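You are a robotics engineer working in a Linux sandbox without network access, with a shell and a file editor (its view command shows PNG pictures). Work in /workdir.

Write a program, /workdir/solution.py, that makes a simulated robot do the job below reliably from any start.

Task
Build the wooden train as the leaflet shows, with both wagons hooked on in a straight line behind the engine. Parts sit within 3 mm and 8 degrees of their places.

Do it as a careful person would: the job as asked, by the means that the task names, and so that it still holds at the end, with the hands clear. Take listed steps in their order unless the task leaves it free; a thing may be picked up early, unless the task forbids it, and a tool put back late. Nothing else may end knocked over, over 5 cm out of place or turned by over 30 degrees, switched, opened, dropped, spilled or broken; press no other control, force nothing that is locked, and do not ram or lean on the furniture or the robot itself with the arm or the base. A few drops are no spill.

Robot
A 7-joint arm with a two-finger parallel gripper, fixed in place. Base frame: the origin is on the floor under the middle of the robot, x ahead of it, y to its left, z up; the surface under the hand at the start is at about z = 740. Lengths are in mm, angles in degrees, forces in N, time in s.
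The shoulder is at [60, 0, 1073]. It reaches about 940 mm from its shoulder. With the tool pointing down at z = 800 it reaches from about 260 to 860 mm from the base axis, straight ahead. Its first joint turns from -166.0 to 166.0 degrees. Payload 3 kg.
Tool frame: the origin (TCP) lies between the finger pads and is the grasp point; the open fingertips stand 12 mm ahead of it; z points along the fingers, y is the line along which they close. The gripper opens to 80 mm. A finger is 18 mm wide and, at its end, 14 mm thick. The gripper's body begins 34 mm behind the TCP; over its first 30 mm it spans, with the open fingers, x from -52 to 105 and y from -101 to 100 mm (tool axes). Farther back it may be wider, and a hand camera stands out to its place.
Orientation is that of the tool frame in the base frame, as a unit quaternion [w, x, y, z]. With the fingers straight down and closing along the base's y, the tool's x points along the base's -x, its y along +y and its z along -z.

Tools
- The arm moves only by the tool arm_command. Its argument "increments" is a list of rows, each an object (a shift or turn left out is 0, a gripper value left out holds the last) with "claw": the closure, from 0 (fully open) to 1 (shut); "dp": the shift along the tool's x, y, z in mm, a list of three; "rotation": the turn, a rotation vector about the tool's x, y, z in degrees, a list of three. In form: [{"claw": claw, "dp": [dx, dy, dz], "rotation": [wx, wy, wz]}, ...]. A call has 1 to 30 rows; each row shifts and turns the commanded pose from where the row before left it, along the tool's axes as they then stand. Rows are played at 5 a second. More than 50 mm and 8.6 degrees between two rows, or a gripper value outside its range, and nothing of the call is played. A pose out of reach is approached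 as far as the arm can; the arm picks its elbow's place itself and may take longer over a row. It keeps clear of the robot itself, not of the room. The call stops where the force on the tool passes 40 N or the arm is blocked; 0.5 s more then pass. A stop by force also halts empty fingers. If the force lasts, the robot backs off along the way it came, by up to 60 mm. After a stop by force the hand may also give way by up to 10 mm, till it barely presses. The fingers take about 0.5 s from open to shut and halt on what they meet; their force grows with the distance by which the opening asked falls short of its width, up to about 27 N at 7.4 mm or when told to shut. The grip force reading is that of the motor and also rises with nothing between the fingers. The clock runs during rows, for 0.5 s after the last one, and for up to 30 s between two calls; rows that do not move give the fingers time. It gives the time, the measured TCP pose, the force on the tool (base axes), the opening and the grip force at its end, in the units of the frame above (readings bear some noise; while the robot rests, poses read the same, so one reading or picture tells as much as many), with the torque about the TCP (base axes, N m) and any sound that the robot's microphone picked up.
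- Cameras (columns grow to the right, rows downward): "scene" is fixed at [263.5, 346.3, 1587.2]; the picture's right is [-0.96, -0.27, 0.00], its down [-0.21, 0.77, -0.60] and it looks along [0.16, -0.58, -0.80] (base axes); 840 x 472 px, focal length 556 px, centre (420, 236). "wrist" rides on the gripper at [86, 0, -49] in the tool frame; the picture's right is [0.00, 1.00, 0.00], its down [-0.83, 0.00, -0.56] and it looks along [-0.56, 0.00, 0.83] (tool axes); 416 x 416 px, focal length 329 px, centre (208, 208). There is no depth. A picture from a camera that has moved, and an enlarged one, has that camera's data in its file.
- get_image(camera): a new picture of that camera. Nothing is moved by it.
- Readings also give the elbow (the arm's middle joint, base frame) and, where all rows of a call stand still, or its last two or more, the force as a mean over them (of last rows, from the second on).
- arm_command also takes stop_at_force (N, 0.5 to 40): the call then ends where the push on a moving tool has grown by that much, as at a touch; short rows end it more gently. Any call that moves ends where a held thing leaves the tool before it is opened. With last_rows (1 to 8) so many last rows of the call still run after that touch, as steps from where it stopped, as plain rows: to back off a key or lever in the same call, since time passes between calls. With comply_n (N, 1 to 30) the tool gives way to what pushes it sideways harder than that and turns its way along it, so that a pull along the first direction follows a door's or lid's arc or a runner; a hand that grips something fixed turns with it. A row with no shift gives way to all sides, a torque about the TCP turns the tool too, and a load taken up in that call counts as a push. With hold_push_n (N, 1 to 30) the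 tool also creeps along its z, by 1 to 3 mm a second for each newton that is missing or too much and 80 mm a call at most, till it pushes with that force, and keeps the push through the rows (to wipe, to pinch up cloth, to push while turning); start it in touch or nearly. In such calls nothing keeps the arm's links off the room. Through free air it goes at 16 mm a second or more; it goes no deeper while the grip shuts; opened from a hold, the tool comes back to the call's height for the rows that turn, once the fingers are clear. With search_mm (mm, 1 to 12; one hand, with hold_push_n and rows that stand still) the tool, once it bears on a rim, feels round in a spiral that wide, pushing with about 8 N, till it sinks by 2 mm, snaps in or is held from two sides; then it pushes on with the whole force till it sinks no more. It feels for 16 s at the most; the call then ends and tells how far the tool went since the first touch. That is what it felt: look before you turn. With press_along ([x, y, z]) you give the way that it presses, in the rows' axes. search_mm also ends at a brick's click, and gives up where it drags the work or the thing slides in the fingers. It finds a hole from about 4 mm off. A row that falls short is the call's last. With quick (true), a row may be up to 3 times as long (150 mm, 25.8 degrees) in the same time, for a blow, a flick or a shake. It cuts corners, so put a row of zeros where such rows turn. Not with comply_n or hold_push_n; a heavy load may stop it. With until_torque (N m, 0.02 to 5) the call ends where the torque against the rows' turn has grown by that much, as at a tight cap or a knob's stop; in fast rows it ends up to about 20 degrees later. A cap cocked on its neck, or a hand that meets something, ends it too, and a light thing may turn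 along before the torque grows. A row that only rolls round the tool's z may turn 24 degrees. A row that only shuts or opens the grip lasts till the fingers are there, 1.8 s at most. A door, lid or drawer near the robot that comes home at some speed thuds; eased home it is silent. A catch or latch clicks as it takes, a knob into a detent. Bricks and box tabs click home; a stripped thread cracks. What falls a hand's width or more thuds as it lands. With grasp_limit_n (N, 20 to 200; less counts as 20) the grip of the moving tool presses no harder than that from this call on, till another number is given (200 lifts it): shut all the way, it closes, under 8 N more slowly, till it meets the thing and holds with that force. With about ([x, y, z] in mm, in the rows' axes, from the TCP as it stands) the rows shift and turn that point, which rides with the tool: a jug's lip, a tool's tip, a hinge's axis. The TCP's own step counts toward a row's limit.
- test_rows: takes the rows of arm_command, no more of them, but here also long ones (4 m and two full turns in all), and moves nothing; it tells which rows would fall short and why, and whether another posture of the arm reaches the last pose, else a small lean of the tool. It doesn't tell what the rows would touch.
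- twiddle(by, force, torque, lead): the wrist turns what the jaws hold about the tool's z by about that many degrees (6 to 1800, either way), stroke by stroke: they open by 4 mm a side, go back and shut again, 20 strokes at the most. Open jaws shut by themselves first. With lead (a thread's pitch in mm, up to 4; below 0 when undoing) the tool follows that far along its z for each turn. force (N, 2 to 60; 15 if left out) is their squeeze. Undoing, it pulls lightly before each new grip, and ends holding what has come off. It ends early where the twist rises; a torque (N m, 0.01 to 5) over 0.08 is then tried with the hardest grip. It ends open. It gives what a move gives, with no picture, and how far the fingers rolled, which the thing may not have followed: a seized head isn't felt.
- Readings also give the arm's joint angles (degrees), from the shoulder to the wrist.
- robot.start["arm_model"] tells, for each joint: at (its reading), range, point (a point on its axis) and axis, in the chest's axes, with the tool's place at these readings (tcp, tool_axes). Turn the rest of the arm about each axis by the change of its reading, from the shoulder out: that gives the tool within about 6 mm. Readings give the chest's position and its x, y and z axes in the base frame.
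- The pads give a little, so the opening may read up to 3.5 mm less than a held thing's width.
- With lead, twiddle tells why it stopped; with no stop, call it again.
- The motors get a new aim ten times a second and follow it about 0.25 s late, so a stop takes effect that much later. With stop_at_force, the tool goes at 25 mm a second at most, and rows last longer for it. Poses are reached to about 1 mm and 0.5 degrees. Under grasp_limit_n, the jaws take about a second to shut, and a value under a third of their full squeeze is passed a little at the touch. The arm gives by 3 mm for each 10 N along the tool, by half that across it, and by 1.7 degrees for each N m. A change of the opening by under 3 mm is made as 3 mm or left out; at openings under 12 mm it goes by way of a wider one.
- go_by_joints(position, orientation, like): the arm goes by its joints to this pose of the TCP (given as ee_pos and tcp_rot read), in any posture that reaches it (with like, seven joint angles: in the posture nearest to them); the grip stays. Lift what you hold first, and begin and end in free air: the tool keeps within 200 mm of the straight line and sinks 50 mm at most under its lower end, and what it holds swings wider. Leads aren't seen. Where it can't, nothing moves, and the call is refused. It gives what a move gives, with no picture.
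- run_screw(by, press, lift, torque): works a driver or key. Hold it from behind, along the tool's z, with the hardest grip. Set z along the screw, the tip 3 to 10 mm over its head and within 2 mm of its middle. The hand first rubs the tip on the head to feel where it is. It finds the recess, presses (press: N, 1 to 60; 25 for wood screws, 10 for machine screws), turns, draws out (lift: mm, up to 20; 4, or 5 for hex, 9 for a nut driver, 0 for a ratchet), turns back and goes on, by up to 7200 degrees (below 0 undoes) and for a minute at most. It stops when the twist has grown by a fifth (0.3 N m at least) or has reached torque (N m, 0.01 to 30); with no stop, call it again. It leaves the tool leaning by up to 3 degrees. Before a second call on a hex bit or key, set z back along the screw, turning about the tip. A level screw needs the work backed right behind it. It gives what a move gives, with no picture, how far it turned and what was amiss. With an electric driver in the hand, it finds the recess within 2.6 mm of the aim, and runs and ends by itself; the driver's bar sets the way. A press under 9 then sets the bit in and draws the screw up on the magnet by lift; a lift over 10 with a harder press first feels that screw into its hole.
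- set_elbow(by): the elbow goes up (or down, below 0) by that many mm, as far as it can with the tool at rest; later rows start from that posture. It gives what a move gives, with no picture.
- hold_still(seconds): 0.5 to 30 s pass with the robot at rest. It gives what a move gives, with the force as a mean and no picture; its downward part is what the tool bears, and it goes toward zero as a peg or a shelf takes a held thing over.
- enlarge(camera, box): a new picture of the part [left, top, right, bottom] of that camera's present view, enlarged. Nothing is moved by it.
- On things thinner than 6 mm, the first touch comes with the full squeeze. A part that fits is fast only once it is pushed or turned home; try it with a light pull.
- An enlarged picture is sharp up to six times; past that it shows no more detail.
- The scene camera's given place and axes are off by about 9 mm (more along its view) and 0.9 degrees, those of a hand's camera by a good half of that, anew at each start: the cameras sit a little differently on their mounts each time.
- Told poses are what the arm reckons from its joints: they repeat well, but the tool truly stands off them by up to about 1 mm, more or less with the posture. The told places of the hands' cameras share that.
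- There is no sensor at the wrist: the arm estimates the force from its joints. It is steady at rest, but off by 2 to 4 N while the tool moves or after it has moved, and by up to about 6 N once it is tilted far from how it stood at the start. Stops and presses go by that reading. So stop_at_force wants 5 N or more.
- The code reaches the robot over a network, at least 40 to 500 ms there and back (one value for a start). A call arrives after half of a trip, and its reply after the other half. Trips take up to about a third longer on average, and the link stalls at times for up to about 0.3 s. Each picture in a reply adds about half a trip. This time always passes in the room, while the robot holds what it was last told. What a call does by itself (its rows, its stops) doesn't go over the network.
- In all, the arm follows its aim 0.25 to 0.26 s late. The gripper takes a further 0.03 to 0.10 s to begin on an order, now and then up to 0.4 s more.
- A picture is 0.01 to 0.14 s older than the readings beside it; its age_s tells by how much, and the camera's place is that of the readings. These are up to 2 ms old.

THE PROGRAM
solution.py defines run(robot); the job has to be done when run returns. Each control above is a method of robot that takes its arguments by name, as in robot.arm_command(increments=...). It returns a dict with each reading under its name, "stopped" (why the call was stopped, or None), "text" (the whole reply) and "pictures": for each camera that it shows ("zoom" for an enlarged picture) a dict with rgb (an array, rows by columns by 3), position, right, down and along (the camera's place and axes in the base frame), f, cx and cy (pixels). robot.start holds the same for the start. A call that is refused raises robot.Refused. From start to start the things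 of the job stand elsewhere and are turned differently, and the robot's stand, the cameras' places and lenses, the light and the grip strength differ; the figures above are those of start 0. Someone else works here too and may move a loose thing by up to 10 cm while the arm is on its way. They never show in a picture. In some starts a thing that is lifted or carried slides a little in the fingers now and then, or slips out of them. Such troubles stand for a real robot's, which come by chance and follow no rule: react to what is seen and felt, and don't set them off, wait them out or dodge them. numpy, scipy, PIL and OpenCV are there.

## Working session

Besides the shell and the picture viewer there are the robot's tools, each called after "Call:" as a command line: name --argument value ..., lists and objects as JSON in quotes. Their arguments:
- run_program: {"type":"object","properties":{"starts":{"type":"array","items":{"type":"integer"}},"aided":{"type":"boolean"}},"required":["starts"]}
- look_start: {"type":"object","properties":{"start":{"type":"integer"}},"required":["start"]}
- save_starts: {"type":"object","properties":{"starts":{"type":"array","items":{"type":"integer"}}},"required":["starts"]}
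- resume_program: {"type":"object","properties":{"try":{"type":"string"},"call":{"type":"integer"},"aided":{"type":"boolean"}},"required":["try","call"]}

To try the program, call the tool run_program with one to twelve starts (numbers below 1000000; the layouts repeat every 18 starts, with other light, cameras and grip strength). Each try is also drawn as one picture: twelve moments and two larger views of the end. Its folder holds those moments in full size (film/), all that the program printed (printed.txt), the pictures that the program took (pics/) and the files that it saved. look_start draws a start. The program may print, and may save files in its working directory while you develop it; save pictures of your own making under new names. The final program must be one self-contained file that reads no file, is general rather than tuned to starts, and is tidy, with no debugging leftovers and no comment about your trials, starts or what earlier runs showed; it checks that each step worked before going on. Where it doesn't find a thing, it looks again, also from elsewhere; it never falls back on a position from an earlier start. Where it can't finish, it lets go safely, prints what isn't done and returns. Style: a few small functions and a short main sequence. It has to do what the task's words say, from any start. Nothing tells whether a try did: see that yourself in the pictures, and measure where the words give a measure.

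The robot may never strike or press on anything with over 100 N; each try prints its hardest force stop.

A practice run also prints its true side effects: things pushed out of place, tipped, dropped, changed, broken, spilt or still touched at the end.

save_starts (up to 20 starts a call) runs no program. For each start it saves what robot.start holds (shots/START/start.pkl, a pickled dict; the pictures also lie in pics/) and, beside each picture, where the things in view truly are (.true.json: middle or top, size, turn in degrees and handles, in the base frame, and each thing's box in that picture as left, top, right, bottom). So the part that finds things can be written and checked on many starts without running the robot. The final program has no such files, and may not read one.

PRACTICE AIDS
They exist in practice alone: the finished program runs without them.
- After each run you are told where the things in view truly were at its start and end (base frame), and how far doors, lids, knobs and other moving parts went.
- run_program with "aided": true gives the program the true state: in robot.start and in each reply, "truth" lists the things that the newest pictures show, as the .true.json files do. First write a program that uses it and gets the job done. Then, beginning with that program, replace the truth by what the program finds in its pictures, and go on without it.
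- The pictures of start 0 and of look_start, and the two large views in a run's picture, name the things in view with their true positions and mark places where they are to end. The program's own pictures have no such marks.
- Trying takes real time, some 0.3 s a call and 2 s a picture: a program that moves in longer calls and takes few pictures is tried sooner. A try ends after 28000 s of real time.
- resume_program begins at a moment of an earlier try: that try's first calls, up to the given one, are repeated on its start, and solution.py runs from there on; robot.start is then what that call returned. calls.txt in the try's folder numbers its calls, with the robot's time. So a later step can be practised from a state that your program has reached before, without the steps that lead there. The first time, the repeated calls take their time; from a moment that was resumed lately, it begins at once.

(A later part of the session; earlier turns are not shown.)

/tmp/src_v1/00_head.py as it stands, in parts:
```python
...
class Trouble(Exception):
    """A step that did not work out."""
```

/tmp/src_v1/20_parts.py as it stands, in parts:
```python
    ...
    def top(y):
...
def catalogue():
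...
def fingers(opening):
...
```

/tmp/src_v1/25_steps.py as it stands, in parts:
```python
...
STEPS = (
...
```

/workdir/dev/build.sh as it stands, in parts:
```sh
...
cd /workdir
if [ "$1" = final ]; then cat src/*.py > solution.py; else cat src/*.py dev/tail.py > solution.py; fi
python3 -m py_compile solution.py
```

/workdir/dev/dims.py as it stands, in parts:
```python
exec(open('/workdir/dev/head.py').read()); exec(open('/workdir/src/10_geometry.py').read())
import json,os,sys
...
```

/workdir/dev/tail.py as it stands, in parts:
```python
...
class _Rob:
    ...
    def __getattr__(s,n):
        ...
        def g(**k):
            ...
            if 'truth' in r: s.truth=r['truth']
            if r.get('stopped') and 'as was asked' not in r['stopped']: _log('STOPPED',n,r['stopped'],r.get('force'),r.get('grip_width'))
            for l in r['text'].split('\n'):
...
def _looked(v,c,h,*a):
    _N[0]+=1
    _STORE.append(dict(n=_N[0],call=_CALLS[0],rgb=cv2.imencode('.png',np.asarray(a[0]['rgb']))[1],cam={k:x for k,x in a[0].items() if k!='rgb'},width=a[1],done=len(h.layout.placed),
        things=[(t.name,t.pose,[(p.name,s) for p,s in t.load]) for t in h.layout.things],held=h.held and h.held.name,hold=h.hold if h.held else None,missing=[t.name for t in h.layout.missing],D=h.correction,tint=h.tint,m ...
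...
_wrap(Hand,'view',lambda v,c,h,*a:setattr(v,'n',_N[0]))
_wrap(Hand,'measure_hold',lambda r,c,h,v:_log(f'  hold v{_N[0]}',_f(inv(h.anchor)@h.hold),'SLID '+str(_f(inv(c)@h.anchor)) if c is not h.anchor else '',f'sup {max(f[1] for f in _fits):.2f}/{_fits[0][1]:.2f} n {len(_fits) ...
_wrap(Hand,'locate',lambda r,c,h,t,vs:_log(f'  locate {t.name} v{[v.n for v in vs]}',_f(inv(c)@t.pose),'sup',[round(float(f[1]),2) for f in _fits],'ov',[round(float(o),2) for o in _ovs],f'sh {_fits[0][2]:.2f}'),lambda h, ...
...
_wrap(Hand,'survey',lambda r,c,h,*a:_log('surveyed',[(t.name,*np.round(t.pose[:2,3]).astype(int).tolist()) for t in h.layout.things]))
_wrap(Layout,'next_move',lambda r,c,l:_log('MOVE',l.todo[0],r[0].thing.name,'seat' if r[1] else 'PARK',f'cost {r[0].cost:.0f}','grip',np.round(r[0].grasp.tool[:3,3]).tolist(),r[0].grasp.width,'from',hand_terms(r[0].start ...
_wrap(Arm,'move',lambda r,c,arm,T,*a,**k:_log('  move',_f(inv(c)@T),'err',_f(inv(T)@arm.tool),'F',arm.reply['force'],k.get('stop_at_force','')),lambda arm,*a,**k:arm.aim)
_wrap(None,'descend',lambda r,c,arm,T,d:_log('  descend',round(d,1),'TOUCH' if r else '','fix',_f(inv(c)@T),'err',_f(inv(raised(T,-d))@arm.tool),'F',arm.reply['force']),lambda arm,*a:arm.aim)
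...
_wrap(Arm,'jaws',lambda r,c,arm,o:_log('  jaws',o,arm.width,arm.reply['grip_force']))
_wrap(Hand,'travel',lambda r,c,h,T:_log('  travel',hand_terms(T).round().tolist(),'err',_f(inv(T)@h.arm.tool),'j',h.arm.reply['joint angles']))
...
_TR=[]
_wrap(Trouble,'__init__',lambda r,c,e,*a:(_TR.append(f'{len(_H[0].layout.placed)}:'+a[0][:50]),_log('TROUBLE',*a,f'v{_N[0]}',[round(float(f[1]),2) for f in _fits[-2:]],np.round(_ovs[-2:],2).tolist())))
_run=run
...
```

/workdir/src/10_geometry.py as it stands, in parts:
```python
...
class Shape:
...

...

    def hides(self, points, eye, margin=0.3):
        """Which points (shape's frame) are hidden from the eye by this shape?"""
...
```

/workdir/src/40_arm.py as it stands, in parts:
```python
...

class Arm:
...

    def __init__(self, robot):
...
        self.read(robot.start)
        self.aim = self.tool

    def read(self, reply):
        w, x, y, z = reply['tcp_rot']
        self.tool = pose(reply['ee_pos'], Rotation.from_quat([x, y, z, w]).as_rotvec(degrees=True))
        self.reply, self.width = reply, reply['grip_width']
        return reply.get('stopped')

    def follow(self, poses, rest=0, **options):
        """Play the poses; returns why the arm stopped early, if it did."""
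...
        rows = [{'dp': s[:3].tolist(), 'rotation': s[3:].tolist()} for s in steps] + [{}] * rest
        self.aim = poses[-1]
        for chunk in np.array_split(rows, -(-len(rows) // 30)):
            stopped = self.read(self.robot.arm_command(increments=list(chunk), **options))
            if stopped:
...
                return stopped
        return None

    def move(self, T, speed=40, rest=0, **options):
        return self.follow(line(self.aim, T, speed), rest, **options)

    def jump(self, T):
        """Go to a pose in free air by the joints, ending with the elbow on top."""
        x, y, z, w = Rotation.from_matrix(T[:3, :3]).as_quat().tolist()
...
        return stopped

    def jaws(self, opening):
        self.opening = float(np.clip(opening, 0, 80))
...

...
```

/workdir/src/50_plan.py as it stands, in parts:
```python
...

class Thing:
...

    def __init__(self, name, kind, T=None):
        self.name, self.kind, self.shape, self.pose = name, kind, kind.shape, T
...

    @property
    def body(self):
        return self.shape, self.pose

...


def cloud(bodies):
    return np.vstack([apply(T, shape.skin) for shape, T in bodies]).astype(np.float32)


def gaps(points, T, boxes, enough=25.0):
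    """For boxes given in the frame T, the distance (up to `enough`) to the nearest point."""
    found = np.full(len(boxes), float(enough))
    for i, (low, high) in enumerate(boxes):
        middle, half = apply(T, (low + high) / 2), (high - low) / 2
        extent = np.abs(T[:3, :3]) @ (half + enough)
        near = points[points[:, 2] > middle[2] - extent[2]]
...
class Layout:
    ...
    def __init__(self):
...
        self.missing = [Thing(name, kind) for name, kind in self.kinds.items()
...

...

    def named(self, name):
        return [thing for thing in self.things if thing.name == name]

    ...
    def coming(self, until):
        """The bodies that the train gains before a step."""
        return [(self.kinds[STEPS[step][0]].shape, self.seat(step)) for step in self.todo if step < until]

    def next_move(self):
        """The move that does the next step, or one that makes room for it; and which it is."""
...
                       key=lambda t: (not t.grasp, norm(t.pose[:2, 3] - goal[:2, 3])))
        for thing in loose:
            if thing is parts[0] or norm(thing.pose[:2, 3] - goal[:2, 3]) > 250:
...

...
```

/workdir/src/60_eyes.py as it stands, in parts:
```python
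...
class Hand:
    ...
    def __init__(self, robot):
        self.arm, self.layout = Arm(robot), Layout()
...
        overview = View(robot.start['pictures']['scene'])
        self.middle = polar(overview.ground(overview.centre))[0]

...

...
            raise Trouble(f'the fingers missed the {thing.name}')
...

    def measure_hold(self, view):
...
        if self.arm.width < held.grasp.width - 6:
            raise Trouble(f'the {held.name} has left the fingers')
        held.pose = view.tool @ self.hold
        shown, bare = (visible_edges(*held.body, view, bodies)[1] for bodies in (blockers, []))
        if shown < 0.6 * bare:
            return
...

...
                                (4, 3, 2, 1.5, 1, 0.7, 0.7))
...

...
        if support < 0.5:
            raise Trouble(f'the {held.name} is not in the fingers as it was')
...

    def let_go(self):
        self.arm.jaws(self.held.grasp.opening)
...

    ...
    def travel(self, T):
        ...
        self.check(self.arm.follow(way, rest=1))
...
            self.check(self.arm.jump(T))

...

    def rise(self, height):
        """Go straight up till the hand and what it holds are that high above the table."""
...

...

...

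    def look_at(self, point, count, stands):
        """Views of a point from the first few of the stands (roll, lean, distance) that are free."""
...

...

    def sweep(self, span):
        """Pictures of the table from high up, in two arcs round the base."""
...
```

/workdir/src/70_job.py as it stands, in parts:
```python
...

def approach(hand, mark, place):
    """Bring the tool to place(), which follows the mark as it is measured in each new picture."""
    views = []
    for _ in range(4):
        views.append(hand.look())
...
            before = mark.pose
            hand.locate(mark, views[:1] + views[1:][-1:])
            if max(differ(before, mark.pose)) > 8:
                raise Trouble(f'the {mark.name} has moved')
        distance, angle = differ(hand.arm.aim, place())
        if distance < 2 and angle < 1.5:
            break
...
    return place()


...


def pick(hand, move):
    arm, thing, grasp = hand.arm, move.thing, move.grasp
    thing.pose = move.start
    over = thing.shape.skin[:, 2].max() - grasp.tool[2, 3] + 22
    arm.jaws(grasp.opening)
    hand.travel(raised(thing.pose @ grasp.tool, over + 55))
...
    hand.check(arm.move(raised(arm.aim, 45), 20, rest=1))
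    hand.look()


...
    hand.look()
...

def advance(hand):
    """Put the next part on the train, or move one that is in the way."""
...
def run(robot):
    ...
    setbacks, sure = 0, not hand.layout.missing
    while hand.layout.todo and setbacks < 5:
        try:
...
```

```bash
cd /workdir
python3 - <<'EOF'
exec(open('/workdir/dev/ed.py').read())
# ---- arm: aim after a stop
between('src/40_arm.py','class Arm:','    def move(self','''class Arm:
    """The robot's controls, in terms of tool poses; `aim` is the commanded pose."""

    def __init__(self, robot):
        self.robot, self.opening, self.adrift = robot, 80.0, False
        self.read(robot.start)
        self.aim = self.tool

    def read(self, reply):
        w, x, y, z = reply['tcp_rot']
        self.tool = pose(reply['ee_pos'], Rotation.from_quat([x, y, z, w]).as_rotvec(degrees=True))
        self.reply, self.width = reply, reply['grip_width']
        return reply.get('stopped')

    def follow(self, poses, rest=0, **options):
        """Play the poses; returns why the arm stopped early, if it did."""
        pairs = list(zip([self.aim] + poses, poses))
        steps = [twist(inv(a) @ b) for a, b in pairs]
        rows = [{'dp': s[:3].tolist(), 'rotation': s[3:].tolist()} for s in steps] + [{}] * rest
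        self.aim = poses[-1]
        for chunk in np.array_split(rows, -(-len(rows) // 30)):
            stopped = self.read(self.robot.arm_command(increments=list(chunk), **options))
            if stopped:
                way = [T for a, b in pairs for T in line(a, b, 0.3)]
                self.aim, self.adrift = min(way, key=lambda T: sum(differ(T, self.tool))), True
                return stopped
        return None

''')
between('src/40_arm.py','    def jump(','    def jaws(','''    def jump(self, T):
        """Go to a pose in free air by the joints, ending with the elbow on top."""
        x, y, z, w = Rotation.from_matrix(T[:3, :3]).as_quat().tolist()
        stopped = self.read(self.robot.go_by_joints(
            position=T[:3, 3].tolist(), orientation=[w, x, y, z], like=posture(T)[0].tolist()))
        self.aim, self.adrift = self.tool if stopped else T, bool(stopped)
        return stopped

''')
# ---- layout: placed steps
between('src/50_plan.py','class Thing:','def cloud(','''class Thing:
    """A part or vehicle; `load` lists (part, seat) of what it bears, `grasp` how it is held."""

    def __init__(self, name, kind, T=None):
        self.name, self.kind, self.shape, self.pose = name, kind, kind.shape, T
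        self.load, self.grasp, self.loose = [], None, bool(kind.grips) and name != 'engine'

    @property
    def body(self):
        return self.shape, self.pose

    def bear(self, load):
        self.load = load
        self.shape = self.kind.shape.joined([(part.shape, seat) for part, seat in load])


''')
between('src/10_geometry.py','    def joined(','    def hides(','''    def joined(self, bodies):
        """This shape with other (shape, pose) bodies fixed to it."""
        bodies = [(self, np.eye(4))] + bodies
        return Shape([(colour, apply(T, corners)) for shape, T in bodies
                      for colour, corners in zip(shape.colours, shape.corners)],
                     [(apply(T, rim), facing) for shape, T in bodies for rim, facing in shape.rims])

''')
sub('src/50_plan.py',"self.kinds, self.things, self.area, self.done = catalogue(), [], None, 0","self.kinds, self.things, self.area, self.placed = catalogue(), [], None, {}")
sub('src/50_plan.py','''    def named(self, name):''','''    @property
    def todo(self):
        return [step for step in range(len(STEPS)) if step not in self.placed]

    def attach(self, step, thing, carrier, seat):
        """Note that a step is done."""
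        self.placed[step], thing.loose, thing.pose = thing, False, carrier.pose @ seat
        if thing.kind.turn < 360:
            carrier.bear(carrier.load + [(thing, seat)])
            self.things.remove(thing)

    def detach(self, thing, carrier):
        """Note that a part is not in its seat after all."""
        self.placed = {step: part for step, part in self.placed.items() if part is not thing}
        carrier.bear([entry for entry in carrier.load if entry[0] is not thing])
        thing.loose = True
        self.missing.append(thing)

    def named(self, name):''')
sub('src/50_plan.py',"for step in range(self.done, until)]","for step in self.todo if step < until]")
between('src/50_plan.py',"        goal, loose = self.seat(self.done)","        for thing in loose:",'''        step, loose = self.todo[0], [thing for thing in self.things if thing.loose]
        goal, now, new = self.seat(step), self.bodies(*loose), self.coming(step + 1)
        parts = sorted(self.named(STEPS[step][0]),
                       key=lambda t: (not t.grasp, norm(t.pose[:2, 3] - goal[:2, 3])))
''')
# ---- hand
sub('src/60_eyes.py','''        self.mount = inv(self.arm.tool) @ View(robot.start['pictures']['wrist']).told
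        self.correction, self.tint, self.held = np.eye(4), None, None
''','''        self.sample = robot.start['pictures']['wrist']
        self.mount = inv(self.arm.tool) @ View(self.sample).told
        self.correction, self.tint, self.held, self.anchor = np.eye(4), None, None, None
''')
between('src/60_eyes.py','    def measure_hold','    def let_go','''    def take(self, thing, grasp):
        """Shut the fingers on a thing."""
        self.arm.jaws(0)
        if abs(self.arm.width - grasp.width) > 6:
            self.arm.jaws(grasp.opening)
            raise Trouble(f'the fingers missed the {thing.name}')
        self.held, self.anchor = thing, inv(self.arm.tool) @ thing.pose
        self.anchor[1, 3] = inv(grasp.tool)[1, 3]
        thing.grasp = Grasp(inv(self.anchor), grasp.width, 0)

    def measure_hold(self, view):
        """Measure how the held thing sits in the fingers: as it was taken, unless it has slid."""
        held, blockers = self.held, self.layout.bodies()
        if self.arm.width < held.grasp.width - 6:
            raise Trouble(f'the {held.name} has left the fingers')
        held.pose = view.tool @ self.hold
        shown, bare = (visible_edges(*held.body, view, bodies)[1] for bodies in (blockers, []))
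        if shown < 0.6 * bare:
            return
        axes = spin(z=heading(spin(z=-90) @ view.tool @ spin(z=90)))

        def attempt(x, z, turn, spread):
            start = shift(*axes[:3, :3] @ (x, 0, z)) @ view.tool @ spin(y=turn) @ self.anchor
            T, support, _ = fit(held.shape, start, [view], blockers, spread, axes,
                                (4, 3, 2, 1.5, 1, 0.7, 0.7))
            return support - 0.002 * (abs(x) + abs(z) + abs(turn)), T

        support, T = attempt(0, 0, 0, (0.1, 1, 0.5, 0.3, 0.3, 1))
        if support < 0.7 or max(differ(view.tool @ self.anchor, T)) > 2:
            slid, there = max((attempt(*start, (0.3, 1, 3, 0.5, 4, 1)) for start in
                               product((0, 6, -6), (0, -6, -12), (0, 10, -10))), key=lambda a: a[0])
            if slid > support + 0.08 or max(differ(view.tool @ self.anchor, T)) > 2:
                support, T, self.anchor = slid, there, inv(view.tool) @ there
        if support < 0.5:
            raise Trouble(f'the {held.name} is not in the fingers as it was')
        held.pose, held.grasp = T, Grasp(inv(T) @ view.tool, held.grasp.width, 0)

''')
sub('src/60_eyes.py',"if abs(self.arm.reply['joint angles'][2]) > 25:","if self.arm.adrift or abs(self.arm.reply['joint angles'][2]) > 25:")
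sub('src/60_eyes.py','''    def look_at(self''','''    def sight(self, thing, T):
        """The share of a thing's edges that the camera would see with the tool at T."""
        view = View(self.sample)
        view.pose, view.cover = T @ self.mount @ self.correction, [(fingers(round(self.arm.width)), T)]
        view.cover += [(self.held.shape, T @ self.hold)] if self.held else []
        return visible_edges(*thing.body, view, self.layout.bodies(thing))[1]

    def vantage(self, thing, T):
        """A free tool pose not far over T from which a thing shows well."""
        forward, toward = (unit(v * (1, 1, 0)) for v in (-T[:3, 0], thing.pose[:3, 3] - T[:3, 3]))
        offsets = [35 * forward, 0 * forward, 70 * forward] + [d * toward for d in (60, 110, 160)]
        stands = [raised(shift(*offset) @ T, rise) for rise in (65, 110) for offset in offsets]
        merits = [min(self.sight(thing, stand), 0.6) - differ(stand, T)[0] / 1500 - 0.002 * i
                  if self.fits(stand, 15) else -9 for i, stand in enumerate(stands)]
        return stands[np.argmax(merits)]

    def look_at(self''')
sub('src/60_eyes.py','''    def sweep(self''','''    def check_load(self, carrier, view):
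        """See that the parts on a vehicle sit in their seats, as far as the view shows them."""
        for part, seat in carrier.load:
            others = [(p.shape, carrier.pose @ s) for p, s in carrier.load if p is not part]
            others += self.layout.bodies(carrier) + [(carrier.kind.shape, carrier.pose)]
            T, support, share = fit(part.shape, carrier.pose @ seat, [view], others,
                                    (0.3, 0.3, 1, 0.5, 0.5, 1), reaches=(3, 2, 1.2, 1))
            if share > 0.4 and (support < 0.45 or differ(T, carrier.pose @ seat)[0] > 3):
                self.layout.detach(part, carrier)
                raise Trouble(f'the {part.name} is not in its seat')

    def sweep(self''')
between('src/70_job.py','def approach(','def advance(','''def approach(hand, mark, place):
    """Bring the tool to place(), which follows the mark as it is measured in each new picture."""
    views = []
    for _ in range(4):
        views.append(hand.look())
        if mark and hand.sight(mark, hand.arm.tool) > 0.25:
            before = mark.pose
            hand.locate(mark, views[:1] + views[1:][-1:])
            if max(differ(before, mark.pose)) > 8:
                raise Trouble(f'the {mark.name} has moved')
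        distance, angle = differ(hand.arm.aim, place())
        if distance < 2 and angle < 1.5:
            break
        hand.close_in(place())
    return place()


def descend(arm, above, depth):
    """Go straight down from a pose close by; True if the tool stopped at a touch."""
    return bool(arm.follow([above] + line(above, raised(above, -depth), 4), stop_at_force=7))


def pick(hand, move):
    arm, thing, grasp = hand.arm, move.thing, move.grasp
    thing.pose = move.start
    over = thing.shape.skin[:, 2].max() - grasp.tool[2, 3] + 22
    arm.jaws(grasp.opening)
    hand.travel(raised(thing.pose @ grasp.tool, over + 55))
    if descend(arm, approach(hand, thing, lambda: raised(thing.pose @ grasp.tool, over)), over):
        raise Trouble(f'the fingers met something on their way down to the {thing.name}')
    hand.take(thing, grasp)
    hand.check(arm.move(raised(arm.aim, 45), 20, rest=1))
    hand.look()


def lower(hand, mark, goal, entry, press):
    """Put the held thing down at goal(), from `entry` above it; True if it got there."""
    above = approach(hand, mark, lambda: raised(goal(), entry + 6) @ inv(hand.hold))
    descend(hand.arm, above, entry + 6 + press)
    hand.look()
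    return hand.held.pose[2, 3] - goal()[2, 3] < 2.5


def release(hand, rise):
    hand.let_go()
    hand.check(hand.arm.move(raised(hand.arm.aim, rise), 25, rest=1))


def park(hand, goal):
    thing = hand.held
    hand.travel(raised(goal, 40) @ inv(hand.hold))
    if not lower(hand, None, lambda: goal, 4, 3):
        raise Trouble(f'the {thing.name} met something on its way down to the table')
    release(hand, 80)
    hand.locate(thing, [hand.look()])


def mount(hand, goal):
    layout, thing, step = hand.layout, hand.held, hand.layout.todo[0]
    _, name, place, entry = STEPS[step]
    carrier = layout.named(name)[0]
    seat = inv(carrier.pose) @ goal
    overhangs = thing.kind.turn < 360 and abs(place[0]) > 50
    hand.travel(hand.vantage(carrier, raised(goal, entry + 6) @ inv(hand.hold)))
    for _ in range(3):
        if lower(hand, carrier, lambda: carrier.pose @ seat, entry, 0.5 if overhangs else 4):
            break
        gap = hand.held.pose[2, 3] - goal[2, 3]
        hand.check(hand.arm.move(raised(hand.arm.aim, entry + 25 - gap), 10, rest=1))
    else:
        raise Trouble(f'the {thing.name} does not go into its seat')
    layout.attach(step, thing, carrier, seat)
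    release(hand, entry + 55)
    view = hand.look()
    hand.locate(thing if thing.kind.turn == 360 else carrier, [view])
    hand.check_load(carrier, view)


''')
sub('src/60_eyes.py','''    def rise(self''','''    def close_in(self, T):
        """Go to a pose near by: straight if that is free, else across first and then down."""
        start, level = self.arm.aim, raised(T, self.arm.aim[2, 3] - T[2, 3])
        direct = line(start, T, 25)
        free = level[2, 3] < T[2, 3] + 30 or all(self.fits(step, 5) for step in direct[:-2])
        self.check(self.arm.follow(direct if free else line(start, level) + line(level, T, 25), rest=1))

    def rise(self''')
sub('src/70_job.py',"while hand.layout.done < len(STEPS) and","while hand.layout.todo and")
sub('dev/tail.py',"h.layout.done","len(h.layout.placed)",True)
sub('dev/tail.py',"_H[0].layout.done","len(_H[0].layout.placed)",True)
sub('dev/tail.py',"l.done","l.todo[0]",True)
sub('dev/tail.py',"lambda r,c,arm,T,d,f:_log('  descend',round(d,1),","lambda r,c,arm,T,d:_log('  descend',round(d,1),'TOUCH' if r else '',")
sub('dev/tail.py',"if r.get('stopped'): _log('STOPPED',n,r['stopped'],","if r.get('stopped') and 'as was asked' not in r['stopped']: _log('STOPPED',n,r['stopped'],")
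sub('dev/tail.py',"_wrap(Arm,'jaws'","""_wrap(None,'lower',lambda r,c,h,m,g,*a:_log('  lowered',r,h.held.name,_f(inv(g())@h.held.pose)))
_wrap(Hand,'check_load',lambda r,c,h,t,v:_log('  load',[(p.name[:6],round(differ(f[0],t.pose@s)[0],1),round(float(f[1]),2),round(f[2],2)) for (p,s),f in zip(t.load,_fits)]),lambda *a:_fits.clear())
_wrap(Hand,'close_in',lambda r,c,h,T:_log('  close',_f(inv(c)@T),'err',_f(inv(T)@h.arm.tool)),lambda h,T:h.arm.aim)
_wrap(Arm,'jaws'""")
sub('dev/tail.py',"_f(h.hold@inv(c)),","_f(inv(h.anchor)@h.hold),'SLID '+str(_f(inv(c)@h.anchor)) if c is not h.anchor else '',")
sub('dev/tail.py',"(_fits.clear(),h.hold)[1]","(_fits.clear(),h.anchor)[1]")
EOF
grep -n "axes = spin" src/60_eyes.py; dev/build.sh
```

```text
52:        axes = spin(z=heading(spin(z=-90) @ view.tool @ spin(z=90)))
```

Call:
run_program --starts '[9,1,2,3]' --aided true

```text
start 9: the program ran to its end; ended at 586 s after 391 calls; force stops 0; side effects: ft dome on the floor; picture: runs/016_start9/film.png
truly, at the start (base frame, mm): toy engine middle [665.0, -37.0, 787.0], turned -112.0 degrees; red boiler block middle [449.0, 18.0, 760.0], turned -151.0 degrees; black chimney middle [830.0, -59.0, 762.0], turned -171.0 degrees; yellow steam dome middle [610.0, 115.0, 757.0], turned -82.0 degrees; yellow cab block middle [790.0, -115.0, 762.0], turned -77.0 degrees; black cab roof middle [519.0, -88.0, 748.0], turned -85.0 degrees; goods wagon middle [685.0, -471.0, 788.0], turned -92.0 degrees; orange long block middle [478.0, -389.0, 751.0], turned -2.0 degrees; white round block middle [675.0, -193.0, 751.0], turned 177.0 degrees; teal long block middle [784.0, 23.0, 751.0], turned 150.0 degrees; yellow round block middle [515.0, -487.0, 751.0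], turned 140.0 degrees; green plank middle [508.0, 123.0, 746.0], turned 19.0 degrees; milk wagon middle [601.0, -513.0, 767.0], turned -96.0 degrees; toy milk churn middle [774.0, -172.0, 763.0], turned -71.0 degrees; toy milk churn middle [442.0, -180.0, 763.0], turned -147.0 degrees; toy milk churn middle [425.0, -481.0, 763.0], turned 5.0 degrees
truly, at the end (base frame, mm): toy engine middle [666.0, -37.0, 787.0], turned -112.0 degrees; red boiler block middle [678.0, -6.0, 790.0], turned -112.0 degrees; black chimney middle [580.0, -360.0, 750.0], turned -172.0 degrees; yellow cab block middle [657.0, -59.0, 792.0], turned -110.0 degrees; black cab roof middle [658.0, -58.0, 821.0], turned -112.0 degrees; goods wagon middle [685.0, -471.0, 788.0], turned -92.0 degrees; orange long block middle [478.0, -390.0, 751.0], turned -3.0 degrees; white round block middle [675.0, -193.0, 751.0], turned 177.0 degrees; teal long block middle [784.0, 23.0, 751.0], turned 150.0 degrees; yellow round block middle [515.0, -487.0, 751.0], turned 140.0 degrees; green plank middle [508.0, 123.0, 746.0], turned 19.0 degrees; milk wagon middle [601.0, -513.0, 767.0], turned -96.0 degrees; toy milk churn middle [774.0, -172.0, 763.0], turned -71.0 degrees; toy milk churn middle [439.0, -180.0, 763.0], turned -149.0 degrees; toy milk churn middle [425.0, -481.0, 763.0], turned 5.0 degrees; orange tail lamp middle [811.0, -341.0, 757.0], turned 120.0 degrees
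done 4 real 518 cpu 44 ['4:the dome is not in its seat', '4:cannot find: dome', '4:cannot find: dome', '4:cannot find: dome', '4:cannot find: dome']

start 1: the program ran to its end; ended at 475 s after 344 calls; force stops 0; side effects: none; picture: runs/016_start1/film.png
truly, at the start (base frame, mm): toy engine middle [564.0, -131.0, 787.0], turned -80.0 degrees; red boiler block middle [586.0, 196.0, 760.0], turned -171.0 degrees; black chimney middle [445.0, -56.0, 762.0], turned 53.0 degrees; yellow steam dome middle [596.0, -280.0, 757.0], turned 13.0 degrees; yellow cab block middle [678.0, -184.0, 762.0], turned 176.0 degrees; black cab roof middle [396.0, 166.0, 748.0], turned 176.0 degrees; goods wagon middle [677.0, -534.0, 788.0], turned -110.0 degrees; orange long block middle [669.0, -24.0, 751.0], turned -9.0 degrees; white round block middle [415.0, -293.0, 751.0], turned -163.0 degrees; teal long block middle [391.0, 15.0, 751.0], turned -89.0 degrees; yellow round block middle [387.0, -413.0, 751.0], turned 122.0 degrees; green plank middle [348.0, -139.0, 746.0], turned -106.0 degrees; milk wagon middle [453.0, -585.0, 767.0], turned -59.0 degrees; toy milk churn middle [512.0, -421.0, 763.0], turned -13.0 degrees; toy milk churn middle [347.0, -288.0, 763.0], turned 157.0 degrees; toy milk churn middle [569.0, -458.0, 763.0], turned 34.0 degrees
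truly, at the end (base frame, mm): toy engine middle [564.0, -134.0, 787.0], turned -80.0 degrees; red boiler block middle [559.0, -100.0, 790.0], turned 100.0 degrees; black chimney middle [554.0, -84.0, 818.0], turned 50.0 degrees; yellow steam dome middle [562.0, -115.0, 813.0], turned 23.0 degrees; yellow cab block middle [569.0, -156.0, 792.0], turned -80.0 degrees; black cab roof middle [568.0, -155.0, 821.0], turned 100.0 degrees; goods wagon middle [677.0, -534.0, 788.0], turned -110.0 degrees; orange long block middle [669.0, -24.0, 751.0], turned -9.0 degrees; white round block middle [415.0, -293.0, 751.0], turned -163.0 degrees; teal long block middle [391.0, 15.0, 751.0], turned -89.0 degrees; yellow round block middle [387.0, -413.0, 751.0], turned 122.0 degrees; green plank middle [348.0, -139.0, 746.0], turned -106.0 degrees; milk wagon middle [453.0, -585.0, 767.0], turned -59.0 degrees; toy milk churn middle [512.0, -421.0, 763.0], turned -13.0 degrees; toy milk churn middle [347.0, -288.0, 763.0], turned 157.0 degrees; toy milk churn middle [569.0, -458.0, 763.0], turned 34.0 degrees
done 4 real 430 cpu 44 ['1:the arm stopped: stopped in row 5: the held thing ', '4:the chimney is not in its seat', '4:cannot find: chimney', '4:cannot find: chimney', '4:cannot find: chimney']

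start 2: the program ran to its end; ended at 51 s after 35 calls; force stops 0; side effects: none; picture: runs/016_start2/film.png
truly, at the start (base frame, mm): toy engine middle [491.0, 361.0, 787.0], turned -55.0 degrees; red boiler block middle [527.0, 486.0, 760.0], turned 176.0 degrees; black chimney middle [450.0, 596.0, 762.0], turned 71.0 degrees; yellow steam dome middle [279.0, 499.0, 757.0], turned -46.0 degrees; yellow cab block middle [215.0, 516.0, 762.0], turned 112.0 degrees; black cab roof middle [201.0, 317.0, 748.0], turned -25.0 degrees; goods wagon middle [866.0, 153.0, 788.0], turned -47.0 degrees; orange long block middle [398.0, 466.0, 751.0], turned 12.0 degrees; white round block middle [434.0, 81.0, 751.0], turned 116.0 degrees; teal long block middle [687.0, 268.0, 751.0], turned 91.0 degrees; yellow round block middle [604.0, 396.0, 751.0], turned -110.0 degrees; green plank middle [350.0, 322.0, 746.0], turned 121.0 degrees; milk wagon middle [684.0, -83.0, 767.0], turned -35.0 degrees; toy milk churn middle [448.0, 249.0, 763.0], turned 178.0 degrees; toy milk churn middle [597.0, 186.0, 763.0], turned -153.0 degrees; toy milk churn middle [624.0, 80.0, 763.0], turned 65.0 degrees
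truly, at the end (base frame, mm): toy engine middle [491.0, 361.0, 787.0], turned -55.0 degrees; red boiler block middle [527.0, 486.0, 760.0], turned 176.0 degrees; black chimney middle [450.0, 596.0, 762.0], turned 71.0 degrees; yellow steam dome middle [279.0, 499.0, 757.0], turned -46.0 degrees; yellow cab block middle [215.0, 516.0, 762.0], turned 112.0 degrees; black cab roof middle [201.0, 317.0, 748.0], turned -25.0 degrees; goods wagon middle [866.0, 153.0, 788.0], turned -47.0 degrees; orange long block middle [398.0, 466.0, 751.0], turned 12.0 degrees; white round block middle [434.0, 81.0, 751.0], turned 116.0 degrees; yellow round block middle [604.0, 396.0, 751.0], turned -110.0 degrees; green plank middle [350.0, 322.0, 746.0], turned 121.0 degrees; milk wagon middle [684.0, -83.0, 767.0], turned -35.0 degrees; toy milk churn middle [448.0, 249.0, 763.0], turned 178.0 degrees; toy milk churn middle [624.0, 80.0, 763.0], turned 65.0 degrees; orange tail lamp middle [405.0, 194.0, 757.0], turned -147.0 degrees; toy engine rear wheel middle [504.0, 343.0, 757.0], turned to 0.0 degrees (shut 0.0, open 360.0)
truly, parts that move: toy engine rear wheel turns from 0 (shut) to 360 (open) degrees: 0 at the start, 0 to 0 on the way, 0 at the end
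CRASH .calibrate(layout.things[0], views)
             ~~~~~~~~~~~~~~^^^^^^^^^^^^^^^^^^^^^^^^^
  File "solution.py", line 1461, in new
    r=old(*a,**k)
  File "solution.py", line 1289, in calibrate
    T = min(rough, key=lambda T: sum(differ(T, engine.pose)))
ValueError: min() iterable argument is empty

done 0 real 44 cpu 5 []

start 3: the program ran to its end; ended at 309 s after 189 calls; force stops 0; side effects: none; picture: runs/016_start3/film.png
truly, at the start (base frame, mm): toy engine middle [397.0, 438.0, 787.0], turned -17.0 degrees; red boiler block middle [153.0, 422.0, 760.0], turned 15.0 degrees; black chimney middle [388.0, 607.0, 762.0], turned -46.0 degrees; yellow steam dome middle [594.0, 370.0, 757.0], turned 42.0 degrees; yellow cab block middle [226.0, 477.0, 762.0], turned -90.0 degrees; black cab roof middle [442.0, 226.0, 748.0], turned -58.0 degrees; goods wagon middle [827.0, 102.0, 788.0], turned -47.0 degrees; orange long block middle [249.0, 382.0, 751.0], turned 138.0 degrees; white round block middle [501.0, 338.0, 751.0], turned 44.0 degrees; teal long block middle [562.0, 458.0, 751.0], turned 41.0 degrees; yellow round block middle [797.0, 239.0, 751.0], turned -143.0 degrees; green plank middle [362.0, 238.0, 746.0], turned 44.0 degrees; milk wagon middle [714.0, 29.0, 767.0], turned -45.0 degrees; toy milk churn middle [585.0, -73.0, 763.0], turned -50.0 degrees; toy milk churn middle [784.0, 42.0, 763.0], turned 11.0 degrees; toy milk churn middle [599.0, 169.0, 763.0], turned 147.0 degrees
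truly, at the end (base frame, mm): toy engine middle [400.0, 437.0, 787.0], turned -17.0 degrees; red boiler block middle [368.0, 446.0, 790.0], turned -18.0 degrees; black chimney middle [389.0, 506.0, 750.0], turned -141.0 degrees; yellow cab block middle [421.0, 430.0, 792.0], turned -17.0 degrees; black cab roof middle [421.0, 430.0, 821.0], turned -18.0 degrees; goods wagon middle [827.0, 102.0, 788.0], turned -47.0 degrees; orange long block middle [249.0, 382.0, 751.0], turned 138.0 degrees; white round block middle [501.0, 338.0, 751.0], turned 44.0 degrees; teal long block middle [562.0, 458.0, 751.0], turned 41.0 degrees; yellow round block middle [797.0, 239.0, 751.0], turned -143.0 degrees; green plank middle [362.0, 238.0, 746.0], turned 44.0 degrees; milk wagon middle [714.0, 29.0, 767.0], turned -45.0 degrees; toy milk churn middle [585.0, -73.0, 763.0], turned -50.0 degrees; toy milk churn middle [784.0, 42.0, 763.0], turned 11.0 degrees; toy milk churn middle [599.0, 169.0, 763.0], turned 147.0 degrees; orange tail lamp middle [519.0, 67.0, 757.0], turned 112.0 degrees
done 4 real 296 cpu 30 ['2:the roof is not where it was', '4:the dome is not in its seat', '4:no way to move the dome', '4:no way to move the dome', '4:no way to move the dome']
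```

```bash
cd /workdir
for s in 9 3; do sed -n '/MOVE 4/,/TROUBLE/p' runs/016_start$s/log.txt | tail -14 | cut -c1-190; grep -B3 -A7 "lowered True dome" runs/016_start$s/log.txt | cut -c1-150; echo; done; sed -n '/MOVE 4/,/TROUBLE/p' runs/016_start1/log.txt | tail -12 | cut -c1-190
```

```text
[123 t215]   hold v50 [0.0, -0.1, 0.2, -0.4, 0.0, -0.4]  sup 0.69/0.68 n 28 sh 0.74 w 23.8
[123 t215]   locate engine v[50] [0.5, -0.3, 0.4, -0.0, -0.3, 0.1] sup [0.68] ov [0.91] sh 0.79
[124 t218]   close [0.3, -0.1, 64.7, 0.0, 0.3, -0.1] err [-0.3, 0.8, 1.1, -0.0, -0.3, 0.2]
[125 t218]   hold v51 [-0.0, 0.0, -0.0, -0.0, 0.0, 0.0] SLID [-0.1, -0.2, -0.0, -0.8, 0.8, -0.3] sup 0.64/0.56 n 28 sh 0.74 w 23.8
[125 t218]   locate engine v[50, 51] [-0.3, -0.1, -0.6, -0.1, 0.3, -0.1] sup [0.68] ov [0.94] sh 0.78
[126 t222]   descend 24 TOUCH fix [0.5, -0.2, 0.2, -0.5, -1.0, 0.1] err [-0.6, -0.3, -3.7, 0.1, 0.0, 0.1] F [-1.3, 4.0, 1.1]
[127 t222]   hold v52 [0.1, -0.1, -0.1, -0.2, -0.1, -0.3]  sup 0.57/0.57 n 28 sh 0.54 w 23.8
[127 t222]   lowered True chimney [0.9, -0.8, -0.6, -0.2, -0.0, -0.3]
[128 t222] SOUND heard: thud
[128 t224]   jaws 37 36.6 0.0
[129 t224] SOUND heard: thud, thud, thud
[129 t226]   move [-1.2, 1.0, -69.0, -0.0, 0.0, -0.0] err [-0.2, 0.4, -0.3, 0.1, 0.0, 0.1] F [-1.2, 1.2, -0.1] 
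[130 t226]   locate engine v[53] [1.9, 0.2, -0.5, 0.2, -0.5, -0.2] sup [0.52] ov [0.75] sh 0.81
[130 t226] TROUBLE the dome is not in its seat v53 [0.96, 0.03] [0.75]
[104 t185]   locate engine v[42, 43] [-0.2, -0.2, 0.3, -0.1, 0.2, -0.0] sup [0.86] ov [0.97] sh 0.92
[105 t189]   descend 24 TOUCH fix [0.0, 0.1, -0.3, -0.2, -0.2, 0.0] err [-0.7, 0.2, -4.7, 0.0, 0.2, 0.1] F [-1.8, 5.3, 2.1]
[106 t189]   hold v44 [0.0, 0.6, 0.0, 0.1, -0.1, -0.1]  hidden
[106 t189]   lowered True dome [0.9, -0.1, 0.6, -0.1, 0.1, -0.1]
[107 t191]   jaws 35 34.6 0.0
[108 t192]   move [-0.2, 0.0, -69.0, 0.0, -0.0, -0.0] err [-0.6, 0.2, -0.2, 0.1, 0.2, 0.1] F [-0.2, 2.0, -2.0] 
[109 t192]   locate engine v[45] [-0.6, 0.2, 0.3, 0.1, 0.0, 0.1] sup [0.76] ov [0.91] sh 0.92
[109 t192]   load [('boiler', np.float64(0.5), 0.88, 0.48), ('cab', np.float64(1.2), 0.97, 0.29), ('roof', np.float64(0.2), 0.96, 1.0), ('dome', np.fl
[109 t192] MOVE 4 chimney seat cost 8 grip [0.0, 0.0, 37.0] 24 from [-4.0, 775.0, 777.0, 21.0, 0.0, 0.0] to [1.0, 626.0, 833.0, 67.0, 0.0, 0.0]
[110 t195]   jaws 37 38.0 0.1
[112 t199]   travel [-4.0, 775.0, 862.0, 21.0, 0.0, 0.0] err [-0.8, 0.2, -0.9, 0.2, 0.1, -0.2] j [-4.2, 56.7, -0.1, 61.2, -0.1, 62.1, -21.0]

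[134 t220]   hold v52 [-0.0, -0.5, -0.6, -0.4, 0.0, -0.1]  sup 0.71/0.71 n 1 sh 0.72 w 23.3
[135 t224]   travel [57.0, 537.0, 918.0, 106.0, -0.0, -0.0] err [0.1, 0.4, -0.2, -0.1, -0.0, -0.1] j [55.3, 10.8, 2.1, 129.4, -0.8, 39.9, -105.2]
[136 t224]   hold v53 [0.0, -0.5, -0.5, -0.3, -0.0, -0.1]  sup 0.73/0.73 n 1 sh 0.72 w 23.3
[136 t224]   locate engine v[53] [-0.8, -0.6, -0.9, -0.2, 0.3, -0.1] sup [0.72] ov [0.92] sh 0.79
[137 t226]   close [-0.6, 0.0, 65.8, -0.2, -0.2, 0.1] err [-0.2, 0.2, 0.7, 0.0, 0.2, -0.3]
[138 t226]   hold v54 [-0.0, -0.5, -0.6, -0.4, 0.1, -0.1]  sup 0.72/0.72 n 1 sh 0.72 w 23.3
[138 t226]   locate engine v[53, 54] [0.1, 0.1, 0.1, -0.0, -0.0, -0.1] sup [0.61] ov [0.94] sh 0.79
[139 t229]   descend 24 TOUCH fix [0.1, -0.2, -0.1, -0.1, -0.1, 0.1] err [-0.7, -0.2, -4.0, 0.2, 0.2, -0.0] F [1.6, 0.1, -0.2]
[140 t229]   hold v55 [0.0, -0.4, -0.6, -0.3, -0.0, -0.1]  sup 0.59/0.59 n 28 sh 0.52 w 23.3
[140 t229]   lowered True chimney [1.0, 0.5, 0.1, 0.1, 0.1, -0.1]
[141 t231]   jaws 37 37.3 0.0
[142 t233]   move [-0.1, 0.5, -69.0, 0.0, -0.0, 0.0] err [-0.2, 0.5, -0.4, 0.2, 0.2, -0.0] F [0.2, 0.9, -2.3] 
[143 t233]   locate engine v[56] [0.4, 0.1, -0.2, 0.1, 0.0, 0.0] sup [0.51] ov [0.77] sh 0.81
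[143 t233] TROUBLE the dome is not in its seat v56 [0.98, 0.01] [0.77]
[119 t202]   locate engine v[46, 47] [0.2, -0.0, -0.2, 0.1, -0.2, -0.0] sup [0.82] ov [0.94] sh 0.96
[120 t205]   descend 24 TOUCH fix [-0.1, 0.1, 0.2, 0.1, 0.2, 0.0] err [0.5, 0.0, -4.3, 0.1, 0.1, 0.1] F [1.6, 1.2, 0.9]
[121 t205]   hold v48 [0.0, -0.1, -0.3, 0.0, -0.1, 0.0]  hidden
[121 t205]   lowered True dome [-0.3, 0.5, 0.3, 0.1, 0.2, 0.0]
[122 t206]   jaws 35 35.5 0.0
[123 t208]   move [0.7, -0.1, -69.0, 0.0, -0.0, -0.0] err [-0.1, 0.8, -0.2, 0.1, 0.1, 0.1] F [2.5, 1.4, -1.1] 
[124 t208]   locate engine v[49] [-0.1, 0.3, 0.2, -0.0, 0.1, -0.1] sup [0.78] ov [0.91] sh 0.98
[124 t208]   load [('boiler', np.float64(0.1), 0.95, 0.47), ('cab', np.float64(1.3), 0.99, 0.31), ('roof', np.float64(0.7), 0.97, 1.0), ('dome', np.fl
[124 t208] MOVE 4 chimney seat cost 0 grip [0.0, 0.0, 37.0] 24 from [62.0, 691.0, 777.0, 119.0, 0.0, 0.0] to [57.0, 537.0, 833.0, 106.0, 0.0, -0.0]
[125 t209]   jaws 37 35.5 0.2
[127 t213]   travel [62.0, 691.0, 862.0, 119.0, 0.0, 0.0] err [0.0, -0.1, 0.1, 0.1, -0.1, -0.1] j [59.5, 39.1, 2.5, 93.2, -1.9, 47.7, -117.7]

[141 t236]   hold v54 [0.1, -0.6, 0.6, -0.2, -0.1, 0.3]  sup 0.72/0.72 n 1 sh 0.72 w 23.6
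[141 t236]   locate engine v[54] [0.1, 0.4, 0.1, 0.1, 0.1, 0.3] sup [0.7] ov [0.92] sh 0.94
[142 t238]   close [-13.5, -0.5, 63.4, 0.1, -0.2, 0.2] err [-0.7, 0.3, 0.1, 0.1, 0.2, -0.0]
[143 t238]   hold v55 [0.0, -0.6, 0.5, -0.2, 0.1, 0.2]  sup 0.79/0.79 n 1 sh 0.72 w 23.6
[143 t238]   locate engine v[54, 55] [-0.1, -0.1, 0.1, -0.1, 0.1, -0.1] sup [0.62] ov [0.95] sh 0.94
[144 t241]   descend 24 TOUCH fix [0.1, -0.1, -0.2, -0.2, -0.3, -0.0] err [0.0, -0.4, -3.4, 0.1, 0.0, -0.1] F [-0.1, 0.9, 1.2]
[145 t241]   hold v56 [0.1, -0.6, 0.4, -0.2, -0.0, 0.2]  sup 0.70/0.70 n 28 sh 0.52 w 23.6
[145 t241]   lowered True chimney [0.6, 0.1, -0.7, 0.1, 0.0, 0.0]
[146 t243]   jaws 37 36.6 0.1
[147 t245]   move [14.3, 0.6, -67.5, -0.0, 0.0, 0.0] err [-0.6, 0.6, 0.0, 0.1, -0.0, -0.1] F [-1.8, 0.7, -0.3] 
[148 t245]   locate engine v[57] [-0.0, 0.0, -0.2, 0.1, -0.0, 0.3] sup [0.61] ov [0.88] sh 0.91
[148 t245] TROUBLE the chimney is not in its seat v57 [0.61, 0.44] [0.88]
```

```bash
cd /workdir && cat > dev/exp_head.py <<'EOF'
import numpy as np
from scipy.spatial.transform import Rotation
class X:
    def __init__(s,robot):
        s.robot=robot; r=robot.arm_command(increments=[{}]); w,x,y,z=r['tcp_rot']; s.R=Rotation.from_quat([x,y,z,w]).as_matrix(); s.r=r
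    def go(s,v,**k): s.r=s.robot.arm_command(increments=[{'dp':(s.R.T@np.array(v,float)).tolist()},{}],**k); return s.r
    def jaws(s,o,**k): s.r=s.robot.arm_command(increments=[{'claw':1-o/80}],**k); return s.r
    def where(s,tag):
        T=s.robot.get_image(camera='wrist')['truth']; r=s.r
        c=[[int(x) for x in t['centre']] for n in ('black chimney','yellow steam dome') for t in T if t['name']==n]
        ok=len(c)==2 and abs(c[0][2]-820)<6 and abs(c[1][2]-813)<3
        print(tag,r['ee_pos'],r['grip_width'],r['grip_force'],c,'' if ok else 'POP'); return ok
EOF
cat dev/exp_head.py - > solution.py <<'EOF'
def run(robot):
    x=X(robot); x.where('start')
    for o in (18,21,24,27,30,33,37):
        x.jaws(o)
        if not x.where(o): return
EOF
```

```text
(no output)
```

Call:
resume_program --try "runs/016_start9" --call 127 --aided true

```text
start 9: the program ran to its end; ended at 237 s after 16 calls; force stops 0; side effects: none; picture: runs/017_start9/film.png
truly, at the start (base frame, mm): toy engine middle [665.0, -37.0, 787.0], turned -112.0 degrees; red boiler block middle [449.0, 18.0, 760.0], turned -151.0 degrees; black chimney middle [830.0, -59.0, 762.0], turned -171.0 degrees; yellow steam dome middle [610.0, 115.0, 757.0], turned -82.0 degrees; yellow cab block middle [790.0, -115.0, 762.0], turned -77.0 degrees; black cab roof middle [519.0, -88.0, 748.0], turned -85.0 degrees; goods wagon middle [685.0, -471.0, 788.0], turned -92.0 degrees; orange long block middle [478.0, -389.0, 751.0], turned -2.0 degrees; white round block middle [675.0, -193.0, 751.0], turned 177.0 degrees; teal long block middle [784.0, 23.0, 751.0], turned 150.0 degrees; yellow round block middle [515.0, -487.0, 751.0], turned 140.0 degrees; green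 plank middle [508.0, 123.0, 746.0], turned 19.0 degrees; milk wagon middle [601.0, -513.0, 767.0], turned -96.0 degrees; toy milk churn middle [774.0, -172.0, 763.0], turned -71.0 degrees; toy milk churn middle [442.0, -180.0, 763.0], turned -147.0 degrees; toy milk churn middle [425.0, -481.0, 763.0], turned 5.0 degrees
truly, at the end (base frame, mm): toy engine middle [667.0, -35.0, 787.0], turned -112.0 degrees; red boiler block middle [680.0, -3.0, 790.0], turned -112.0 degrees; black chimney middle [688.0, 11.0, 818.0], turned -116.0 degrees; yellow steam dome middle [672.0, -19.0, 813.0], turned -96.0 degrees; yellow cab block middle [659.0, -56.0, 792.0], turned -112.0 degrees; black cab roof middle [658.0, -57.0, 821.0], turned -112.0 degrees; goods wagon middle [685.0, -471.0, 788.0], turned -92.0 degrees; orange long block middle [478.0, -389.0, 751.0], turned -2.0 degrees; white round block middle [675.0, -193.0, 751.0], turned 177.0 degrees; teal long block middle [784.0, 23.0, 751.0], turned 150.0 degrees; yellow round block middle [515.0, -487.0, 751.0], turned 140.0 degrees; green plank middle [508.0, 123.0, 746.0], turned 19.0 degrees; milk wagon middle [601.0, -513.0, 767.0], turned -96.0 degrees; toy milk churn middle [774.0, -172.0, 763.0], turned -71.0 degrees; toy milk churn middle [442.0, -180.0, 763.0], turned -147.0 degrees; toy milk churn middle [425.0, -481.0, 763.0], turned 5.0 degrees
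start [686.4, 11.5, 832.4] 23.8 39.7 [[686, 11, 819], [672, -19, 813]] 
18 [686.4, 11.5, 832.4] 23.8 39.9 [[686, 11, 819], [672, -19, 813]] 
21 [686.0, 11.6, 832.4] 23.8 20.2 [[686, 11, 819], [672, -19, 813]] 
24 [686.0, 11.6, 832.5] 23.8 0.5 [[686, 12, 818], [672, -19, 813]] 
27 [686.0, 11.6, 832.5] 26.7 0.1 [[686, 11, 818], [672, -19, 813]] 
30 [686.0, 11.6, 832.5] 29.7 0.1 [[687, 11, 818], [672, -19, 813]] 
33 [686.0, 11.6, 832.5] 32.7 0.1 [[688, 11, 818], [672, -19, 813]] 
37 [686.0, 11.6, 832.5] 36.6 0.0 [[688, 11, 818], [672, -19, 813]]
```

```bash
cd /workdir && cat dev/exp_head.py - > solution.py <<'EOF'
def run(robot):
    x=X(robot); rng=np.random.default_rng(1); n=0
    def quiet(tag):
        import io,contextlib
        b=io.StringIO()
        with contextlib.redirect_stdout(b): ok=x.where(tag)
        if not ok: print(b.getvalue())
        return ok
    for mode,steps in (('slow',(21,24,37)),('half',(24,37)),('fast',(37,))):
        for i in range(12):
            x.jaws(0); v=np.r_[rng.uniform(-1,1,2),rng.uniform(0,1.0)]; x.go(v)
            for o in steps: x.jaws(o)
            if not quiet(f'{mode} {i} {v.round(1)}'): return
            x.go(-v)
        x.where(mode+' all fine')
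EOF
```

```text
(no output)
```

Call:
resume_program --try "runs/016_start9" --call 127 --aided true

```text
start 9: the program ran to its end; ended at 239 s after 14 calls; force stops 0; side effects: none; picture: runs/018_start9/film.png
truly, at the start (base frame, mm): toy engine middle [665.0, -37.0, 787.0], turned -112.0 degrees; red boiler block middle [449.0, 18.0, 760.0], turned -151.0 degrees; black chimney middle [830.0, -59.0, 762.0], turned -171.0 degrees; yellow steam dome middle [610.0, 115.0, 757.0], turned -82.0 degrees; yellow cab block middle [790.0, -115.0, 762.0], turned -77.0 degrees; black cab roof middle [519.0, -88.0, 748.0], turned -85.0 degrees; goods wagon middle [685.0, -471.0, 788.0], turned -92.0 degrees; orange long block middle [478.0, -389.0, 751.0], turned -2.0 degrees; white round block middle [675.0, -193.0, 751.0], turned 177.0 degrees; teal long block middle [784.0, 23.0, 751.0], turned 150.0 degrees; yellow round block middle [515.0, -487.0, 751.0], turned 140.0 degrees; green plank middle [508.0, 123.0, 746.0], turned 19.0 degrees; milk wagon middle [601.0, -513.0, 767.0], turned -96.0 degrees; toy milk churn middle [774.0, -172.0, 763.0], turned -71.0 degrees; toy milk churn middle [442.0, -180.0, 763.0], turned -147.0 degrees; toy milk churn middle [425.0, -481.0, 763.0], turned 5.0 degrees
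truly, at the end (base frame, mm): toy engine middle [667.0, -35.0, 787.0], turned -112.0 degrees; red boiler block middle [679.0, -3.0, 790.0], turned -112.0 degrees; yellow steam dome middle [672.0, -18.0, 813.0], turned -98.0 degrees; yellow cab block middle [659.0, -55.0, 792.0], turned -112.0 degrees; black cab roof middle [658.0, -56.0, 821.0], turned -112.0 degrees; goods wagon middle [685.0, -471.0, 788.0], turned -92.0 degrees; orange long block middle [478.0, -389.0, 751.0], turned -2.0 degrees; white round block middle [675.0, -193.0, 751.0], turned 177.0 degrees; teal long block middle [784.0, 23.0, 751.0], turned 150.0 degrees; yellow round block middle [515.0, -487.0, 751.0], turned 140.0 degrees; green plank middle [508.0, 123.0, 746.0], turned 19.0 degrees; milk wagon middle [601.0, -513.0, 767.0], turned -96.0 degrees; toy milk churn middle [774.0, -172.0, 763.0], turned -71.0 degrees; toy milk churn middle [442.0, -180.0, 763.0], turned -147.0 degrees; toy milk churn middle [425.0, -481.0, 763.0], turned 5.0 degrees; orange tail lamp middle [811.0, -341.0, 757.0], turned 120.0 degrees
slow 1 [ 0.9 -0.4  0.4] [686.4, 11.6, 832.3] 37.6 0.0 [[627, -436, 750], [672, -18, 813]] POP
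```

```bash
cd /workdir && cat dev/exp_head.py - > solution.py <<'EOF'
def run(robot):
    x=X(robot); robot.get_image(camera='wrist'); rng=np.random.default_rng(2); L=[]
    def note(tag):
        r=x.r; g=lambda n:next(([*map(int,t['centre']),int(t['yaw'])] for t in r['truth'] if t['name']==n),None)
        c=g('black chimney'); L.append(f"{tag} t{r['t']} w{r['grip_width']} g{r['grip_force']} F{r['force']} ch{c} bo{g('red boiler block')}")
        ok=c and abs(c[2]-820)<5
        if not ok: print('\n'.join(L[-9:]))
        return ok
    for i in range(15):
        x.jaws(0); note('shut'); v=np.r_[rng.uniform(-1,1,2),0]; x.go(v); note(f'{i} {v.round(1)}')
        for o in (21,24,24,24,27,27,37,37):
            x.jaws(o)
            if not note(o): return
        x.go(-v)
    print('no pop')
EOF
```

```text
(no output)
```

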